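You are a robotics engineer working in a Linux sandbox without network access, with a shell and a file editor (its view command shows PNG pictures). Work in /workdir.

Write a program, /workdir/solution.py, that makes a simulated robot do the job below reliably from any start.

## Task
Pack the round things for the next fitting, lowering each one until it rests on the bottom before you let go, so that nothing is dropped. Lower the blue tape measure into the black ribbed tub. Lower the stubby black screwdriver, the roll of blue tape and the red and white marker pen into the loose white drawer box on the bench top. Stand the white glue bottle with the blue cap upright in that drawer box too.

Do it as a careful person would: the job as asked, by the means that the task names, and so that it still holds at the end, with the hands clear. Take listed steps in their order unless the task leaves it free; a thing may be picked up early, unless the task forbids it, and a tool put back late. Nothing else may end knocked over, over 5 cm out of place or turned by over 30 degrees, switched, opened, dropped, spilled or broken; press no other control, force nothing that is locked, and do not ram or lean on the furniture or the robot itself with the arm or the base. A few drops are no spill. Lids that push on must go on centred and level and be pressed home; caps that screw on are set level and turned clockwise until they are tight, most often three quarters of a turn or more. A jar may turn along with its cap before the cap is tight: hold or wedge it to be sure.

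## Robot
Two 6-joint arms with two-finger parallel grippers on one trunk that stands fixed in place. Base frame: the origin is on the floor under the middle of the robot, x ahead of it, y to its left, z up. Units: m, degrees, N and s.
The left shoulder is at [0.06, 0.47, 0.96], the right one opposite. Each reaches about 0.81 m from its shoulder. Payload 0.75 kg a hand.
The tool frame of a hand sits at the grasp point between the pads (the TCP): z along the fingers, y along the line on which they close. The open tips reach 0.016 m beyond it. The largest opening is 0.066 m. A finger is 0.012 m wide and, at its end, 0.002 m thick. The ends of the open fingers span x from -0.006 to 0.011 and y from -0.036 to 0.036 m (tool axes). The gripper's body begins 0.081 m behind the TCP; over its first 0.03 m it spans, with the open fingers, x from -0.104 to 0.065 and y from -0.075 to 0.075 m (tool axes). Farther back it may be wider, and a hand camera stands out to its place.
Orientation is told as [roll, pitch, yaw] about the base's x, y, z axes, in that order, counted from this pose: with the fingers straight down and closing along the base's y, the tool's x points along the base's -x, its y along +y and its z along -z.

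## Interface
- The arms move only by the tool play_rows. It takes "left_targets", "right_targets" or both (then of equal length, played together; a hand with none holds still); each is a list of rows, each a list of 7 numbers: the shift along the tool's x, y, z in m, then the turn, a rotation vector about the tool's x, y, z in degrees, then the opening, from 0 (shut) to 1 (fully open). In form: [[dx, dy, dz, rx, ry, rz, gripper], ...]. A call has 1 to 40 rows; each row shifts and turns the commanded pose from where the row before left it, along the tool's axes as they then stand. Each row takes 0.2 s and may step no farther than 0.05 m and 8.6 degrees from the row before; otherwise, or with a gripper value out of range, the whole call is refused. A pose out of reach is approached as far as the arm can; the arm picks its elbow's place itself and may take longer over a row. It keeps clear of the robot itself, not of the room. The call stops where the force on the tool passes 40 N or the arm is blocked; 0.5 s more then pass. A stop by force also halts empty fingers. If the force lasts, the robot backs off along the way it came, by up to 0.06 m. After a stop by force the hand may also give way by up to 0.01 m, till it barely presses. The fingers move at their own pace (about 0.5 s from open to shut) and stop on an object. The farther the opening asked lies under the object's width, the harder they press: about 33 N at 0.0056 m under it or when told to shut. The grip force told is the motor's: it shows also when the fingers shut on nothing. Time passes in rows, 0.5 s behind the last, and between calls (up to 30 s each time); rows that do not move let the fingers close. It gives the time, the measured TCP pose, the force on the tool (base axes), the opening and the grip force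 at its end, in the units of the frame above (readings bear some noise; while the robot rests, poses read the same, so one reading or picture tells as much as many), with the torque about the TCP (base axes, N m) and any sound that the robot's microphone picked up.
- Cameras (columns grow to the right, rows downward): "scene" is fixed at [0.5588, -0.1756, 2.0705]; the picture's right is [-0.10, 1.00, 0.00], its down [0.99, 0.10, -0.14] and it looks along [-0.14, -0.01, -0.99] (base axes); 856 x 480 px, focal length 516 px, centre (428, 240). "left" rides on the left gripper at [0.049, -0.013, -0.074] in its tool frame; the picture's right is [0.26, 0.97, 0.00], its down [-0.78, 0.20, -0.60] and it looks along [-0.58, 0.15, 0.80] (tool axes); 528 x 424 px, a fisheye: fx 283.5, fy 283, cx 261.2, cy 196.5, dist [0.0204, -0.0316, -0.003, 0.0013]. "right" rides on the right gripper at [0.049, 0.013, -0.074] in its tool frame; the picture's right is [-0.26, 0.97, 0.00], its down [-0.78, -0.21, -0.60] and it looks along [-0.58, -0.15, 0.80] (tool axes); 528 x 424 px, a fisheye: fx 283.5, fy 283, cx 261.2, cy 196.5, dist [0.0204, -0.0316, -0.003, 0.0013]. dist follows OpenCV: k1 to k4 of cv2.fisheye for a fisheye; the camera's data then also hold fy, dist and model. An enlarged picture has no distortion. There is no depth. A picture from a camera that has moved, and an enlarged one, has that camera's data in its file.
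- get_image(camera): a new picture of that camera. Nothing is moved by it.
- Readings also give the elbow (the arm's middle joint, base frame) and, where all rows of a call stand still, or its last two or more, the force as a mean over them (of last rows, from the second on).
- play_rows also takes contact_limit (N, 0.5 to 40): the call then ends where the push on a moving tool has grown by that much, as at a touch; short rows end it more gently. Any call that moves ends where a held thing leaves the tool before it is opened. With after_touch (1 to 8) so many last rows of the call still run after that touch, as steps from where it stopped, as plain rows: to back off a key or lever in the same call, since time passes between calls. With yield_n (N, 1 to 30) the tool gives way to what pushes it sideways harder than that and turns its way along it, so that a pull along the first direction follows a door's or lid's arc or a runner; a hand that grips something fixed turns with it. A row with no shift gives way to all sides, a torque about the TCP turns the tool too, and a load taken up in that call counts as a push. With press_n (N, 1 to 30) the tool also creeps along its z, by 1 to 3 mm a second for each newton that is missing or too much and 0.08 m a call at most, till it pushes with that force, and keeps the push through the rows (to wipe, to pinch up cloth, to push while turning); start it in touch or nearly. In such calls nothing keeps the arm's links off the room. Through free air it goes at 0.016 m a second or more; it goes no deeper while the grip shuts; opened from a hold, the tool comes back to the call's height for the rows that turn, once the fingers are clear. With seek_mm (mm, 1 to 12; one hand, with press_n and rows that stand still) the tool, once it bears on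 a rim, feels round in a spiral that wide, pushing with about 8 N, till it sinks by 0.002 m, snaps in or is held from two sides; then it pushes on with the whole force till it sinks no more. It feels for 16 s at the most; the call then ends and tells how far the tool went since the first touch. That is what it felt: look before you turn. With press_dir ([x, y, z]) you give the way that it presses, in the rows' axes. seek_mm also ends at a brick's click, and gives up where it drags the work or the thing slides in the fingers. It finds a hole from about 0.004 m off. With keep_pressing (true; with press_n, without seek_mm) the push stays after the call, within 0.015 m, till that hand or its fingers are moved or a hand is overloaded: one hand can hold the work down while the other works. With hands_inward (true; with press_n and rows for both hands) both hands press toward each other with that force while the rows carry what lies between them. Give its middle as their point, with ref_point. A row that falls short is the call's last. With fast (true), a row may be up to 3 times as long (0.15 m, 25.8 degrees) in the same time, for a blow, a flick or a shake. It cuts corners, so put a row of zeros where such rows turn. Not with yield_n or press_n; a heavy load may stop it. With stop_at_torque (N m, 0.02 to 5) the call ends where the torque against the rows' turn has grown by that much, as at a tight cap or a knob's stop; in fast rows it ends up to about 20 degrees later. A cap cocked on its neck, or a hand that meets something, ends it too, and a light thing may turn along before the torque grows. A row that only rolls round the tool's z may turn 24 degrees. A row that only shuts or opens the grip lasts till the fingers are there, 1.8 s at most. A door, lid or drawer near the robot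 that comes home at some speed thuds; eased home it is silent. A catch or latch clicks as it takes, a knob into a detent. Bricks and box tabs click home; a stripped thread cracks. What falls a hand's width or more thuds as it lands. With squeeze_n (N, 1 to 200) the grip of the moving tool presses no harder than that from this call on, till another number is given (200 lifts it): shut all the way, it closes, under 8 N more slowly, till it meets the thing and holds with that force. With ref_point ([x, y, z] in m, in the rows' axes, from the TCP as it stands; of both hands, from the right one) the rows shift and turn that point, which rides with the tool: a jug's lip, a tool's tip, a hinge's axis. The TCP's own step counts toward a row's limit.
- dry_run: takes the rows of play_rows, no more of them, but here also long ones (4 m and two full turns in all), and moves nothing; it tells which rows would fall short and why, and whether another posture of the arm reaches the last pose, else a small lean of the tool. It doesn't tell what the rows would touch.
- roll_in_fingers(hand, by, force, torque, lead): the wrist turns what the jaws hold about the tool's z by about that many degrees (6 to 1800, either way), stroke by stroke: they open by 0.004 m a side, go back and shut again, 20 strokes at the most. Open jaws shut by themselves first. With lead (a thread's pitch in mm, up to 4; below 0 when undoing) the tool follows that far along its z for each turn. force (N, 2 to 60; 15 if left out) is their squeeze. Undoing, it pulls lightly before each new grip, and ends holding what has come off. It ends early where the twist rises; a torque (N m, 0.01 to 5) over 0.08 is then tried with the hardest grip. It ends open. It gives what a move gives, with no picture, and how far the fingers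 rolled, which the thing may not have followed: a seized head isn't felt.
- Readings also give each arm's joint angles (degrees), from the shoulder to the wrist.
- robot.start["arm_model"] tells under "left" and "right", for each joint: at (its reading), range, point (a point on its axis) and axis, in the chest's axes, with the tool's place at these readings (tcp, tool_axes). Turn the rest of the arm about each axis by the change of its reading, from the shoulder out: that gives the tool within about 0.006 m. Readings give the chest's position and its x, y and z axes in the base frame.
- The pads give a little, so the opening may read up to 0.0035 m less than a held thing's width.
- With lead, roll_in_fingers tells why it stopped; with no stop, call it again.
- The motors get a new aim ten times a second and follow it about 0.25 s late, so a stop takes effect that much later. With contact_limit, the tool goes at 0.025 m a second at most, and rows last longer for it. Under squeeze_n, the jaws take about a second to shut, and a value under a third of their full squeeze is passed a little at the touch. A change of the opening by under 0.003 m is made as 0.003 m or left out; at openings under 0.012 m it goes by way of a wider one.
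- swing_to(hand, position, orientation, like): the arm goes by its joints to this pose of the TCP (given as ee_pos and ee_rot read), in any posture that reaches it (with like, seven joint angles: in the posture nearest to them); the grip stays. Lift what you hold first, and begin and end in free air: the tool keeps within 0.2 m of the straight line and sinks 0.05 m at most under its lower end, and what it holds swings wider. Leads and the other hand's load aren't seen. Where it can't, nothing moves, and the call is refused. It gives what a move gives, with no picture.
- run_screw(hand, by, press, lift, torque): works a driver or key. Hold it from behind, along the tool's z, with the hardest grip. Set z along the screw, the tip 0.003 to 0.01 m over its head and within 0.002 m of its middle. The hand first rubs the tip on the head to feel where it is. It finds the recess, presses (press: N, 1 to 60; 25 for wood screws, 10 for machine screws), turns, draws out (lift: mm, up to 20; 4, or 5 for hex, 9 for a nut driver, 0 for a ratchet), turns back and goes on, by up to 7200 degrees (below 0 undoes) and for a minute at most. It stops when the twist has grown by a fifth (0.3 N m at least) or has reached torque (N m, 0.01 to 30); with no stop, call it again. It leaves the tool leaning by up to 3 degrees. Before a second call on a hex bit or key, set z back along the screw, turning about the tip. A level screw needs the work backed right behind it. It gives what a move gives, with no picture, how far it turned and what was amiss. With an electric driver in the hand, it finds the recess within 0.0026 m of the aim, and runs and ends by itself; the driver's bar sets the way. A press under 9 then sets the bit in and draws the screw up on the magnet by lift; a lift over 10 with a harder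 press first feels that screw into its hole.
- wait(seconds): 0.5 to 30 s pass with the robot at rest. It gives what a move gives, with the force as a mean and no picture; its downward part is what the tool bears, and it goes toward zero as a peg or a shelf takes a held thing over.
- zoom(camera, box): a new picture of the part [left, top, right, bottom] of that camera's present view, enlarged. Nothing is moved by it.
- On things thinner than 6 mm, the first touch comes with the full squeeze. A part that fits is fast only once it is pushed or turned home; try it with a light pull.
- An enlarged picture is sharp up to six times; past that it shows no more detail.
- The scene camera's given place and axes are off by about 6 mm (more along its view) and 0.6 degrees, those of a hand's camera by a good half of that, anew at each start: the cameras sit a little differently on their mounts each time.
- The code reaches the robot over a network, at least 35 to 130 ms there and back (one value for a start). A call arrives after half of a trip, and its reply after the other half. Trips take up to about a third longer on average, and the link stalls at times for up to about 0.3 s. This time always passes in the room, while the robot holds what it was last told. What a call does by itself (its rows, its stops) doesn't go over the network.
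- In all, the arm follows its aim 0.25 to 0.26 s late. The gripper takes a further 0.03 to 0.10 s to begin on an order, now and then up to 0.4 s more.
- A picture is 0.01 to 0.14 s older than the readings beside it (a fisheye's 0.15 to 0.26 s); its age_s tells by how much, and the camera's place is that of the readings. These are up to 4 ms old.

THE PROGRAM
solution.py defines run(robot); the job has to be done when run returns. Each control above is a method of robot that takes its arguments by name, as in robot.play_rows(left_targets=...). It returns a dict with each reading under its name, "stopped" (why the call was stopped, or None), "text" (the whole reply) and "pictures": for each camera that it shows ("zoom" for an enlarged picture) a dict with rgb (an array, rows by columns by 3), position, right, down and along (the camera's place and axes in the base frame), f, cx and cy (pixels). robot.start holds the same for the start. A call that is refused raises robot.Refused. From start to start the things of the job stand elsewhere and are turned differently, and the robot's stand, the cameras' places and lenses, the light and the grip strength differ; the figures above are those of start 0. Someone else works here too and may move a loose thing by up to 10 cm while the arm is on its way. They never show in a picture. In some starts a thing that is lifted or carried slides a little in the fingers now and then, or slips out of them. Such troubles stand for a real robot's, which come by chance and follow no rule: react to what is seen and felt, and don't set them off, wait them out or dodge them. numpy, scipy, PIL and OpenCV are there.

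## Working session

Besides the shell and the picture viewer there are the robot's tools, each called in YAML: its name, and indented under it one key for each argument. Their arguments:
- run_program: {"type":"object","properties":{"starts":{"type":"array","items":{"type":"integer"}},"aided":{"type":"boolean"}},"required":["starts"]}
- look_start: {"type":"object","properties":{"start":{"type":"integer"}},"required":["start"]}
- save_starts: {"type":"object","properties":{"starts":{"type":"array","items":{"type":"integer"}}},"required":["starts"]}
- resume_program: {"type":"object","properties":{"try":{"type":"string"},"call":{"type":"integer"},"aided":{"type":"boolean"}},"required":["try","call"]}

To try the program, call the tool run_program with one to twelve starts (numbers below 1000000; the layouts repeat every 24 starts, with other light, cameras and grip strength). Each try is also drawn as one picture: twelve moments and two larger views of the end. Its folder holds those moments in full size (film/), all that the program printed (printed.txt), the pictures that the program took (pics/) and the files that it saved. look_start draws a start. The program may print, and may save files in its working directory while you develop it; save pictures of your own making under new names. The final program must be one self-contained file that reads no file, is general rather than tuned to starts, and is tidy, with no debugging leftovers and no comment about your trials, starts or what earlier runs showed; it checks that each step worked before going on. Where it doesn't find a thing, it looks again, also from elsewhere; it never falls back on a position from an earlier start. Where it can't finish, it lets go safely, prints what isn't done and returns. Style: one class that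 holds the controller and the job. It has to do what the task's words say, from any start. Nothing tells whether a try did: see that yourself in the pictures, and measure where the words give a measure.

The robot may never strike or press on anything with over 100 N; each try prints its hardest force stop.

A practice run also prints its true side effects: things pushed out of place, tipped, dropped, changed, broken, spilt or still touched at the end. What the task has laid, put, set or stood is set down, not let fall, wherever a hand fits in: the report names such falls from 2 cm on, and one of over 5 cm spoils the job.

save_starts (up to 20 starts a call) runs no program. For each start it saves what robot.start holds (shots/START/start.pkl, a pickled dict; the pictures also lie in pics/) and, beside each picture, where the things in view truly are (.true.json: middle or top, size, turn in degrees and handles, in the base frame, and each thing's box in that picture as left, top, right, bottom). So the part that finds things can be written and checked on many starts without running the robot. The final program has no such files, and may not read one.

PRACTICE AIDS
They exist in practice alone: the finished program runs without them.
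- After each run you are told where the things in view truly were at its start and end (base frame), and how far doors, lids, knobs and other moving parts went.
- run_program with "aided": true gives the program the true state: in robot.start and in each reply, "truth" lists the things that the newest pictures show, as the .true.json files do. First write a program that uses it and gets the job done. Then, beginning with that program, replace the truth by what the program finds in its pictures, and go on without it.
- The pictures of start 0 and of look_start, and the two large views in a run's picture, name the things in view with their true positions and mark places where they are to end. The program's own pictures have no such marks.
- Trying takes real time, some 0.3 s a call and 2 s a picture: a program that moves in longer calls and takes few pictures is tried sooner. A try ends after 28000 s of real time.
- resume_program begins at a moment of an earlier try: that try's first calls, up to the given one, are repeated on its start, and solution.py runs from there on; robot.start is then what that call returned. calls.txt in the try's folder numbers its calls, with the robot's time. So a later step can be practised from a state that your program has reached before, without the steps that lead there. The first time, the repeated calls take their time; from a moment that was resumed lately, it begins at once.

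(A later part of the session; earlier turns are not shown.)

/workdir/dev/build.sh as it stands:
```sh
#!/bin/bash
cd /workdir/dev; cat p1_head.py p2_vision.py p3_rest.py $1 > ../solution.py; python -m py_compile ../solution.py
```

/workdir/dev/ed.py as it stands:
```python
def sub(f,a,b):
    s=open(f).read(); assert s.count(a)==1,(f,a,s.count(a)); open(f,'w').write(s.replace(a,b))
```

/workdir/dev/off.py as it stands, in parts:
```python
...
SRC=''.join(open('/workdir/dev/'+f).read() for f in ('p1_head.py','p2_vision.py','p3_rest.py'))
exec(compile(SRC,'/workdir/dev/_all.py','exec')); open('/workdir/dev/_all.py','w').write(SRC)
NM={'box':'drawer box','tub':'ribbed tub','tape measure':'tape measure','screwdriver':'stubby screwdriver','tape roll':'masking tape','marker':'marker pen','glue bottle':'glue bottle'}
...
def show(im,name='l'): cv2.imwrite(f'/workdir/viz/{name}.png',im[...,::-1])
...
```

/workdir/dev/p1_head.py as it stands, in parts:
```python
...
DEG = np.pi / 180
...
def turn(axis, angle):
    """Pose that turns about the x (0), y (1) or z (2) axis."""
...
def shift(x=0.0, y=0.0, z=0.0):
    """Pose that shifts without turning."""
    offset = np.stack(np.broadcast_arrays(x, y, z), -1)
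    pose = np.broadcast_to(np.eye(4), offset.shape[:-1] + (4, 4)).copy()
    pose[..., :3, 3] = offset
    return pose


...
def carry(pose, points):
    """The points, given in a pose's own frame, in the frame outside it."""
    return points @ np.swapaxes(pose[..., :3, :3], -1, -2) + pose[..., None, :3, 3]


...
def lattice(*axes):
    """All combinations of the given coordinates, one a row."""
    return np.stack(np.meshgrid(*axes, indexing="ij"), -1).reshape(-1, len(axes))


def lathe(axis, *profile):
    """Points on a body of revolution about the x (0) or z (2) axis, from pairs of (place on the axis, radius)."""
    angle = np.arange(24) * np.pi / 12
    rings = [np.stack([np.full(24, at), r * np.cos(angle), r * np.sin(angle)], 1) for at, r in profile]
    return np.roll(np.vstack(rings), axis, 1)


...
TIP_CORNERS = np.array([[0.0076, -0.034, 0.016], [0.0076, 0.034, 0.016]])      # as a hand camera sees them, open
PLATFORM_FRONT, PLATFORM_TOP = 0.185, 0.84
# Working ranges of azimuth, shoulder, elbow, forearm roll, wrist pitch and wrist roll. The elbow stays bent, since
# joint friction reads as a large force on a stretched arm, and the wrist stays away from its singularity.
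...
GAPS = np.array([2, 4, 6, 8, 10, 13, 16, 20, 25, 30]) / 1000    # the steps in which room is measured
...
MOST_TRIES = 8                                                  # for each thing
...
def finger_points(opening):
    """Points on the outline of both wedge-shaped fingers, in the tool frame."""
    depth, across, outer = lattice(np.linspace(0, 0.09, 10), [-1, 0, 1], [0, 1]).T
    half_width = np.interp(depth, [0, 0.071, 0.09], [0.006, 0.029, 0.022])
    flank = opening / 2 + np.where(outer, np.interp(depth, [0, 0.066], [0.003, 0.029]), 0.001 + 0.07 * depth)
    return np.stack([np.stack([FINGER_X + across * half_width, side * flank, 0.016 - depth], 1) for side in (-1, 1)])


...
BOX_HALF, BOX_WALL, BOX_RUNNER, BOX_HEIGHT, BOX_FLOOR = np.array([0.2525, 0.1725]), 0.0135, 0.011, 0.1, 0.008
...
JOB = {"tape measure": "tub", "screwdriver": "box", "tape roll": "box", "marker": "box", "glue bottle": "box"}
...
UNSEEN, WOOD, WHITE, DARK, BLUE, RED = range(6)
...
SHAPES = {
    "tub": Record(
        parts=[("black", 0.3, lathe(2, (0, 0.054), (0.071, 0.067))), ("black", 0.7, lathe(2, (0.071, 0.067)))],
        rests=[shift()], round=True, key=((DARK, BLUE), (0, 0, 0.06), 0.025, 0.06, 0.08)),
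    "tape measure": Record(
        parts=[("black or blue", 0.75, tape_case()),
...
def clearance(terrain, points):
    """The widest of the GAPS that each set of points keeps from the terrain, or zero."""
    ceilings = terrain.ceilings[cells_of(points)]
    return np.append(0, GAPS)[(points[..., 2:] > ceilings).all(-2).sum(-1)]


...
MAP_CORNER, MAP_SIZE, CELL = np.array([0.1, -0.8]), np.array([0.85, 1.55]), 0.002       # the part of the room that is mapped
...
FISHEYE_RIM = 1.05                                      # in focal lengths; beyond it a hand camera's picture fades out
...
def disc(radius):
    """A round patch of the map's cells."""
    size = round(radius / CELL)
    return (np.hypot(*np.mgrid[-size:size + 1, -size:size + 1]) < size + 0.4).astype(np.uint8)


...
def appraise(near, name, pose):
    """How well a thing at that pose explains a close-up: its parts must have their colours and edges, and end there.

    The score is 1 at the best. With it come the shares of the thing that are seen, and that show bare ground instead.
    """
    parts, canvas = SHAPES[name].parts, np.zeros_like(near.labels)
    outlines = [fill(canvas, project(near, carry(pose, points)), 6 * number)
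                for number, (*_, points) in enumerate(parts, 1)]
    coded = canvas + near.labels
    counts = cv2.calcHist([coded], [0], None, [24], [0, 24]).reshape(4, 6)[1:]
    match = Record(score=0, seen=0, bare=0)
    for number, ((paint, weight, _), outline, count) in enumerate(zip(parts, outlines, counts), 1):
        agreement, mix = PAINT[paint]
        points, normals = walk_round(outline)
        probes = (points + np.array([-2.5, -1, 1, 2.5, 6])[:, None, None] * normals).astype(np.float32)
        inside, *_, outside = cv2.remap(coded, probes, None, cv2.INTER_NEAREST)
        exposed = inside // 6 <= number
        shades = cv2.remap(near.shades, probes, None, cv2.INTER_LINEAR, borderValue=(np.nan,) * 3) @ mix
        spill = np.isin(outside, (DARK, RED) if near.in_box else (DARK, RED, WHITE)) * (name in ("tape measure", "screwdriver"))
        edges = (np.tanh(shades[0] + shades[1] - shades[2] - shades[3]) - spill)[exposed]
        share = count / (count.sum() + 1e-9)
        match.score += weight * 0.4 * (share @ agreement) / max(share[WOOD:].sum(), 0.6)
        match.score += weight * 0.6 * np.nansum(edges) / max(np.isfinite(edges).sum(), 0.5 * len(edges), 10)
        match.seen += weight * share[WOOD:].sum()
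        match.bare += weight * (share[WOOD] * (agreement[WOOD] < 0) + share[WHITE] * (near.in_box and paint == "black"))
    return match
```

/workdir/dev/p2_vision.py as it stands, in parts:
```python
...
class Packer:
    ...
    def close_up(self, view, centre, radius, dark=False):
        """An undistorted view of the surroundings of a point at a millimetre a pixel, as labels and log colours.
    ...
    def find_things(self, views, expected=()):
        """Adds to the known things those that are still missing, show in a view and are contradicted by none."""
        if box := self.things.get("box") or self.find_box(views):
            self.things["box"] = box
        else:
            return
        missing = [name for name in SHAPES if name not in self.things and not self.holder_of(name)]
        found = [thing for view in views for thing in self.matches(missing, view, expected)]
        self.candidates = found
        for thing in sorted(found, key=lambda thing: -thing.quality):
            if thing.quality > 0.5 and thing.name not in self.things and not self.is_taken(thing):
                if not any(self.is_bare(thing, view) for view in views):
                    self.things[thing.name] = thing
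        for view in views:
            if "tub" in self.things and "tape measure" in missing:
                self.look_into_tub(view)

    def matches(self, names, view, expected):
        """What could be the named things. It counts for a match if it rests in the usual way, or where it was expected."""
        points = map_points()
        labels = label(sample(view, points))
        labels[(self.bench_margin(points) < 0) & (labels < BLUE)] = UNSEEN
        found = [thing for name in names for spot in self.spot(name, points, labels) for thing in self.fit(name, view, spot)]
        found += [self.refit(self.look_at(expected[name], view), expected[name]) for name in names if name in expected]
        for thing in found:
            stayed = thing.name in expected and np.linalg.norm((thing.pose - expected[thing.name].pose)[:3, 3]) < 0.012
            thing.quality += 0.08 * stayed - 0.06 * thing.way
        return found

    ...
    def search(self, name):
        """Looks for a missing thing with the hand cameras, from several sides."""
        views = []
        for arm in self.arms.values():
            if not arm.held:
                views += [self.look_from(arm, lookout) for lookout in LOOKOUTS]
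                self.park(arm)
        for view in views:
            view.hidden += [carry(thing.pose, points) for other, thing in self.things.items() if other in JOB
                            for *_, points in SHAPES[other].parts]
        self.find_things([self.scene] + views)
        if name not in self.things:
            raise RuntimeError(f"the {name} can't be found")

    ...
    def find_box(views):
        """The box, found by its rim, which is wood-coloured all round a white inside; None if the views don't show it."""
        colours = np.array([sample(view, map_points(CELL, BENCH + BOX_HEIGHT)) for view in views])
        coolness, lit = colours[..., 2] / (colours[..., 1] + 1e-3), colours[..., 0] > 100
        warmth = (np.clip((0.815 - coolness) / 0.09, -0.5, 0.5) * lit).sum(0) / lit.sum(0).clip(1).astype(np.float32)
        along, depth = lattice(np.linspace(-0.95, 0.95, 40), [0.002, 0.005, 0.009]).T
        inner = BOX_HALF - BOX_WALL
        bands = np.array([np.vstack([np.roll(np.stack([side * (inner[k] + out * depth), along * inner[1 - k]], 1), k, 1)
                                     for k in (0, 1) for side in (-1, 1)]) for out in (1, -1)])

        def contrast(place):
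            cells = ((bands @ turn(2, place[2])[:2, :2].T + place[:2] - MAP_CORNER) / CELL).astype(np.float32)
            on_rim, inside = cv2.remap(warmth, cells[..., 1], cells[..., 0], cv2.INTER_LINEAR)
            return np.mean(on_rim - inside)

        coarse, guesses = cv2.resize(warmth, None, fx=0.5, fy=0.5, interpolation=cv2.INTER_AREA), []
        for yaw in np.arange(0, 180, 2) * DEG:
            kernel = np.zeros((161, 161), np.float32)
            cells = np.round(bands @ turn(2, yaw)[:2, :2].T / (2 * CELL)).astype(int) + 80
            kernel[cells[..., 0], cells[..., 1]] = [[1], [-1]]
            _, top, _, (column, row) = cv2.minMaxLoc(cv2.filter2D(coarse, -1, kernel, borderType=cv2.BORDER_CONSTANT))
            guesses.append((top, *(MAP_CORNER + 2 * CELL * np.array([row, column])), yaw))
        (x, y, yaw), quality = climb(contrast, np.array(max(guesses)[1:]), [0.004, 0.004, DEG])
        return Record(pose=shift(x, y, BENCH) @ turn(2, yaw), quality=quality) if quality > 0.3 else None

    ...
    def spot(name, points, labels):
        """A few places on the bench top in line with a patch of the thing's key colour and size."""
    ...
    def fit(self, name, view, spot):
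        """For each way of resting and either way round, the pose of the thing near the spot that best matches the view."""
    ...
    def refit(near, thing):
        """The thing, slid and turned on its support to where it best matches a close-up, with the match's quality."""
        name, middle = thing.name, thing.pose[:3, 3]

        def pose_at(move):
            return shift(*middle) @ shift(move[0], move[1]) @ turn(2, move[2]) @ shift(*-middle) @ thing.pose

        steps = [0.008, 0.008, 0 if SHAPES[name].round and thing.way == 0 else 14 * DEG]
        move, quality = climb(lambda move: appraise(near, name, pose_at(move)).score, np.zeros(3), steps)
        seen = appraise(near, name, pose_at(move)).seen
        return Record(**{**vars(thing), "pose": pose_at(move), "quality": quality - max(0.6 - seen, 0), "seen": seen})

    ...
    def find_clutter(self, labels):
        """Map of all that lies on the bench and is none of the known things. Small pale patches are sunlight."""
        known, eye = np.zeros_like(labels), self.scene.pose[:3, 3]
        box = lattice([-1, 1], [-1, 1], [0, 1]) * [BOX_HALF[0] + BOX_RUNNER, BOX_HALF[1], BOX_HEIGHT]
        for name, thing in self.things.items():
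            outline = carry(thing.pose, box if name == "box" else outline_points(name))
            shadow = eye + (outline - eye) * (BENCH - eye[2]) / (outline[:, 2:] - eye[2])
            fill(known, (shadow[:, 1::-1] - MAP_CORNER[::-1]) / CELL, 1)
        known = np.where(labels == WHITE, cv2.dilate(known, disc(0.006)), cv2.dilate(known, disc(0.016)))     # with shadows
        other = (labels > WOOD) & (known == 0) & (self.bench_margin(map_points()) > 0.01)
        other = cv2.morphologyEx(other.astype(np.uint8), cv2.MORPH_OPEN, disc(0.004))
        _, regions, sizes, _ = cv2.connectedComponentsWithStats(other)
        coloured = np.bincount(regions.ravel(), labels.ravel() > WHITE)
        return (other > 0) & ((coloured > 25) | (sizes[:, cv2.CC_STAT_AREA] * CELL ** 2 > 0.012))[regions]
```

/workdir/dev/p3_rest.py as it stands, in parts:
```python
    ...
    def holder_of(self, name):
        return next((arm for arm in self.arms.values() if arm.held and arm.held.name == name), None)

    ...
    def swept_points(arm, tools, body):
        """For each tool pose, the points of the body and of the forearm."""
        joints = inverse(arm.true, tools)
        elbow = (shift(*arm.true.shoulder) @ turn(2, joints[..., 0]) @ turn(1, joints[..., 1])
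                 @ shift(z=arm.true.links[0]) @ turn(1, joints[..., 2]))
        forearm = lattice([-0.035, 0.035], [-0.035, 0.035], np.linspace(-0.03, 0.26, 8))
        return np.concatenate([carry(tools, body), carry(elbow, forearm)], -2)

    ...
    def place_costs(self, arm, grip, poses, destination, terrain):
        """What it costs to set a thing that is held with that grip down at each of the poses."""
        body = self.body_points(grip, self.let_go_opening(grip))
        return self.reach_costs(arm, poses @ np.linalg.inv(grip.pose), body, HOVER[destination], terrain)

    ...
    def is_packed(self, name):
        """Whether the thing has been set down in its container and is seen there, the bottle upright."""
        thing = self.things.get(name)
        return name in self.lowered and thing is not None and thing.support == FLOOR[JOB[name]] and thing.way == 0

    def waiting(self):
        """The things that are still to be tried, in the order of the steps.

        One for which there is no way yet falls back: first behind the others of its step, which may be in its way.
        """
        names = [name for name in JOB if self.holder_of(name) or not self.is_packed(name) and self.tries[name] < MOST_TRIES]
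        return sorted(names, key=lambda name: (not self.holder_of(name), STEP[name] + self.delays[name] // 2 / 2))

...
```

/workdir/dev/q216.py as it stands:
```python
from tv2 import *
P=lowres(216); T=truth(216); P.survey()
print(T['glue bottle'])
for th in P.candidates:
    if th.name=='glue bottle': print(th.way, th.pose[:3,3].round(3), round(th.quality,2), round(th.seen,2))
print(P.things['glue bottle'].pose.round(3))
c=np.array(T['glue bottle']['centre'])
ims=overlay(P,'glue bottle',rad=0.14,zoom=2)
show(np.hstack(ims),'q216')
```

```bash
cd /workdir/dev; cp p1_head.py p1.bak5; cp p2_vision.py p2.bak5; cp p3_rest.py p3.bak5; cat > e7.py <<'E'
from ed import sub
f='p2_vision.py'
sub(f,'''        self.candidates = found
''','')
sub(f,''', "seen": seen})''','''})''')
sub(f,'''        """What could be the named things. It counts for a match if it rests in the usual way, or where it was expected."""
''','''        """What could be the named things.

        It counts for a match if it is where it was expected, and against it if it has fallen over, most of all untouched.
        """
''')
sub(f,'''            thing.quality += 0.08 * stayed - 0.06 * thing.way
''','''            thing.quality += 0.08 * stayed - thing.way * (0.06 if self.tries.get(thing.name) else 0.15)
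''')
sub(f,'''@ turn(2, yaw), quality=quality) if quality''','''@ turn(2, yaw)) if quality''')
sub('off.py','''exec(compile(SRC''','''SRC=SRC.replace("        for thing in sorted(found,","        self.candidates = found\\n        for thing in sorted(found,").replace('max(0.6 - seen, 0)}','max(0.6 - seen, 0), "seen": seen}').replace("@ turn(2, yaw)) if quality","@ turn(2, yaw), quality=quality) if quality")
exec(compile(SRC''')
E
python e7.py; python q216.py | tail -4; ./build.sh; cd ..; python - <<'E'
import ast,re,collections
src=open('solution.py').read(); t=ast.parse(src)
names=collections.Counter(re.findall(r'[A-Za-z_]\w*',src))
defs=[n.name for n in ast.walk(t) if isinstance(n,(ast.FunctionDef,ast.ClassDef))]+[x.id for n in t.body if isinstance(n,ast.Assign) for tg in n.targets for x in ast.walk(tg) if isinstance(x,ast.Name)]
print('used once',[d for d in defs if names[d]<2])
print('long',[(i+1,len(l)) for i,l in enumerate(src.splitlines()) if len(l)>120])
E
python -m pyflakes solution.py; python -m pycodestyle --max-line-length=120 solution.py | head
```

```text
[[1.    0.    0.    0.526]
 [0.    1.    0.    0.365]
 [0.    0.    1.    0.82 ]
 [0.    0.    0.    1.   ]]
used once ['__init__']
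long [(232, 121), (319, 125), (352, 123), (440, 128), (469, 122), (583, 122), (588, 125), (626, 123), (636, 122), (677, 123), (723, 124), (735, 126), (829, 122), (952, 123), (972, 121), (977, 126), (1022, 121), (1043, 123), (1059, 129), (1066, 121), (1110, 121), (1159, 135), (1160, 134), (1198, 121), (1240, 124)]
python3.13: No module named pyflakes
python3.13: No module named pycodestyle
```

```bash
cd /workdir; awk 'length>120{print NR": "$0}' solution.py
```

```text
232:                ("blue", 0.25, carry(shift(0.02, 0, 0.057) @ turn(1, 33 * DEG), lathe(2, (0, 0.0085), (0.003, 0.0075))))],
319: MAP_CORNER, MAP_SIZE, CELL = np.array([0.1, -0.8]), np.array([0.85, 1.55]), 0.002       # the part of the room that is mapped
352:     inside &= np.linalg.norm((pixels - view.centre) / view.focal, axis=-1) < (np.inf if view.dist is None else FISHEYE_RIM)
440:         spill = np.isin(outside, (DARK, RED) if near.in_box else (DARK, RED, WHITE)) * (name in ("tape measure", "screwdriver"))
469:         read = Record(shoulder=places[0] + start["chest position"], links=np.linalg.norm(np.diff(places, axis=0), axis=1))
583:         It counts for a match if it is where it was expected, and against it if it has fallen over, most of all untouched.
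588:         found = [thing for name in names for spot in self.spot(name, points, labels) for thing in self.fit(name, view, spot)]
626:         """Whether the thing's place is taken: by a wall of the box, or by a known thing that accounts for what is seen."""
636:         """The box, found by its rim, which is wood-coloured all round a white inside; None if the views don't show it."""
677:         """For each way of resting and either way round, the pose of the thing near the spot that best matches the view."""
723:         known = np.where(labels == WHITE, cv2.dilate(known, disc(0.006)), cv2.dilate(known, disc(0.016)))     # with shadows
735:         return self.close_up(view, middle, np.linalg.norm(outline - middle, axis=1).max() + 0.03, DARK in SHAPES[name].key[0])
829:         spread = np.array([0.02, 0.01, 0.01, 0.05, 0.05, 0.05] + [0.005] * 3 + [0.006] * 3 + [0.015, 0.015, 0.002, 0.007])
952:         goal = shift(*arm.true.shoulder) @ turn(2, azimuth) @ shift(0.245, 0, 0.38) @ attitude @ shift(z=arm.true.links[2])
972:         """Map of the heights of all that stands in the way, and of how high a point must be to keep each of the GAPS."""
977:         layers += [(np.hypot(x - arm.true.shoulder[0], y - arm.true.shoulder[1]) < 0.085) * 1.0 for arm in self.arms.values()]
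1022:                 gaps[batch] = np.minimum(gaps[batch], possible * clearance(terrain, self.swept_points(arm, poses, body)))
1043:             too_low = np.maximum(thing.support + 0.002 - carry(tools, np.vstack(finger_points(opening)))[..., 2].min(1), 0)
1059:             places = carry(self.things["box"].pose, lattice(np.arange(-18, 19) * 0.012, np.arange(-11, 12) * 0.012, [BOX_FLOOR]))
1066:         poses = (shift(*places.T)[:, None] @ turn(2, np.arange(24) * 15 * DEG) @ SHAPES[name].rests[0]).reshape(-1, 4, 4)
1110:         later = [other for other in self.waiting() if other != name and JOB[other] == JOB[name] and other in self.things]
1159:             costs = way.pick.cost + way.grip.cost + onward[order] + self.place_costs(way.arm, way.grip, poses[order], "bench", terrain)
1160:             moves.append(Record(arm=way.arm, pick=way.pick, pose=poses[order[costs.argmin()]], destination="bench", cost=costs.min()))
1198:         if self.tries[held.name] <= MOST_TRIES:                             # a thing that is given up goes by feel alone
1240:         names = [name for name in JOB if self.holder_of(name) or not self.is_packed(name) and self.tries[name] < MOST_TRIES]
```

```bash
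cd /workdir/dev; cat > e8.py <<'E'
from ed import sub
a,b,c='p1_head.py','p2_vision.py','p3_rest.py'
sub(a,'''("blue", 0.25, carry(shift(0.02, 0, 0.057) @ turn(1, 33 * DEG), lathe(2, (0, 0.0085), (0.003, 0.0075))))],''',
'''("blue", 0.25, carry(shift(0.02, 0, 0.057) @ turn(1, 33 * DEG),
                                    lathe(2, (0, 0.0085), (0.003, 0.0075))))],''')
sub(a,'''MAP_CORNER, MAP_SIZE, CELL = np.array([0.1, -0.8]), np.array([0.85, 1.55]), 0.002       # the part of the room that is mapped
''','''MAP_CORNER, MAP_SIZE = np.array([0.1, -0.8]), np.array([0.85, 1.55])        # the part of the room that is mapped
CELL = 0.002                                            # the size of the map's cells
''')
sub(a,'''    inside &= np.linalg.norm((pixels - view.centre) / view.focal, axis=-1) < (np.inf if view.dist is None else FISHEYE_RIM)
''','''    if view.dist is not None:
        inside &= np.linalg.norm((pixels - view.centre) / view.focal, axis=-1) < FISHEYE_RIM
''')
sub(a,'''    match = Record(score=0, seen=0, bare=0)
''','''    match = Record(score=0, seen=0, bare=0)
    larger_tool = (DARK, RED) if near.in_box else (DARK, RED, WHITE)        # what would show beyond a look-alike part
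''')
sub(a,'''np.isin(outside, (DARK, RED) if near.in_box else (DARK, RED, WHITE)) *''','''np.isin(outside, larger_tool) *''')
sub(b,'''        read = Record(shoulder=places[0] + start["chest position"], links=np.linalg.norm(np.diff(places, axis=0), axis=1))
''','''        links = np.linalg.norm(np.diff(places, axis=0), axis=1)
        read = Record(shoulder=places[0] + start["chest position"], links=links)
''')
sub(b,'''        It counts for a match if it is where it was expected, and against it if it has fallen over, most of all untouched.
''','''        It counts for a match if it is where it was expected, and against it if it lies fallen over, above all if the
        thing hasn't been handled yet.
''')
sub(b,'''        found = [thing for name in names for spot in self.spot(name, points, labels) for thing in self.fit(name, view, spot)]
''','''        spots = [(name, spot) for name in names for spot in self.spot(name, points, labels)]
        found = [thing for name, spot in spots for thing in self.fit(name, view, spot)]
''')
sub(b,'''"""Whether the thing's place is taken: by a wall of the box, or by a known thing that accounts for what is seen."""''',
'''"""Whether the thing's place is taken, by a wall of the box or by a known thing that explains what is seen."""''')
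sub(b,'''"""The box, found by its rim, which is wood-coloured all round a white inside; None if the views don't show it."""''',
'''"""The box, found by its rim, which is wood-coloured all round a white inside; None if it doesn't show."""''')
sub(b,'''"""For each way of resting and either way round, the pose of the thing near the spot that best matches the view."""''',
'''"""For each way of resting and either way round, the thing's pose near the spot that best matches the view."""''')
sub(b,'''        """Map of all that lies on the bench and is none of the known things. Small pale patches are sunlight."""''',
'''        """Map of all that lies on the bench, less the known things and their shadows. Small pale patches are sun."""''')
sub(b,'''cv2.dilate(known, disc(0.016)))     # with shadows''','''cv2.dilate(known, disc(0.016)))''')
sub(c,'''        return self.close_up(view, middle, np.linalg.norm(outline - middle, axis=1).max() + 0.03, DARK in SHAPES[name].key[0])
''','''        radius = np.linalg.norm(outline - middle, axis=1).max() + 0.03
        return self.close_up(view, middle, radius, DARK in SHAPES[name].key[0])
''')
sub(c,'''        spread = np.array([0.02, 0.01, 0.01, 0.05, 0.05, 0.05] + [0.005] * 3 + [0.006] * 3 + [0.015, 0.015, 0.002, 0.007])
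''','''        spread = np.array([0.02, 0.01, 0.01, 0.05, 0.05, 0.05,              # of the joints' offsets
                           0.005, 0.005, 0.005, 0.006, 0.006, 0.006,        # of the camera's shift and turn
                           0.015, 0.015, 0.002, 0.007])                     # of the shoulder's place, and of the scale
''')
sub(c,'''        goal = shift(*arm.true.shoulder) @ turn(2, azimuth) @ shift(0.245, 0, 0.38) @ attitude @ shift(z=arm.true.links[2])
''','''        wrist = shift(*arm.true.shoulder) @ turn(2, azimuth) @ shift(0.245, 0, 0.38)
        goal = wrist @ attitude @ shift(z=arm.true.links[2])
''')
sub(c,'''"""Map of the heights of all that stands in the way, and of how high a point must be to keep each of the GAPS."""''',
'''"""Map of the heights of all that is in the way, and of how high a point must be to keep each of the GAPS."""''')
sub(c,'''        layers += [(np.hypot(x - arm.true.shoulder[0], y - arm.true.shoulder[1]) < 0.085) * 1.0 for arm in self.arms.values()]
''','''        for arm in self.arms.values():
            layers.append((np.hypot(x - arm.true.shoulder[0], y - arm.true.shoulder[1]) < 0.085) * SHOULDER_TOP)
''')
sub(a,'''PLATFORM_FRONT, PLATFORM_TOP = 0.185, 0.84
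''','''PLATFORM_FRONT, PLATFORM_TOP, SHOULDER_TOP = 0.185, 0.84, 1.0
''')
sub(c,'''                gaps[batch] = np.minimum(gaps[batch], possible * clearance(terrain, self.swept_points(arm, poses, body)))
''','''                room = clearance(terrain, self.swept_points(arm, poses, body))
                gaps[batch] = np.minimum(gaps[batch], possible * room)
''')
sub(c,'''            too_low = np.maximum(thing.support + 0.002 - carry(tools, np.vstack(finger_points(opening)))[..., 2].min(1), 0)
''','''            tips = carry(tools, np.vstack(finger_points(opening)))[..., 2].min(1)
            too_low = np.maximum(thing.support + 0.002 - tips, 0)
''')
sub(c,'''            places = carry(self.things["box"].pose, lattice(np.arange(-18, 19) * 0.012, np.arange(-11, 12) * 0.012, [BOX_FLOOR]))
''','''            floor = lattice(np.arange(-18, 19) * 0.012, np.arange(-11, 12) * 0.012, [BOX_FLOOR])
            places = carry(self.things["box"].pose, floor)
''')
sub(c,'''        poses = (shift(*places.T)[:, None] @ turn(2, np.arange(24) * 15 * DEG) @ SHAPES[name].rests[0]).reshape(-1, 4, 4)
''','''        attitudes = turn(2, np.arange(24) * 15 * DEG) @ SHAPES[name].rests[0]
        poses = (shift(*places.T)[:, None] @ attitudes).reshape(-1, 4, 4)
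''')
sub(c,'''        later = [other for other in self.waiting() if other != name and JOB[other] == JOB[name] and other in self.things]
''','''        later = [other for other in self.waiting()
                 if other != name and JOB[other] == JOB[name] and other in self.things]
''')
sub(c,'''            costs = way.pick.cost + way.grip.cost + onward[order] + self.place_costs(way.arm, way.grip, poses[order], "bench", terrain)
            moves.append(Record(arm=way.arm, pick=way.pick, pose=poses[order[costs.argmin()]], destination="bench", cost=costs.min()))
''','''            costs = onward[order] + self.place_costs(way.arm, way.grip, poses[order], "bench", terrain)
            moves.append(Record(arm=way.arm, pick=way.pick, pose=poses[order[costs.argmin()]], destination="bench",
                                cost=way.pick.cost + way.grip.cost + costs.min()))
''')
sub(c,'''MOST_TRIES:                             # a thing that is given up''','''MOST_TRIES:                     # a thing that is given up''')
sub(c,'''        names = [name for name in JOB if self.holder_of(name) or not self.is_packed(name) and self.tries[name] < MOST_TRIES]
''','''        names = [name for name in JOB
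                 if self.holder_of(name) or (not self.is_packed(name) and self.tries[name] < MOST_TRIES)]
''')
E
python e8.py; ./build.sh; awk 'length>120{print NR": "$0}' ../solution.py; ./build.sh tail_dev.py; python q216.py | tail -1
```

```text
 [0.    0.    0.    1.   ]]
```

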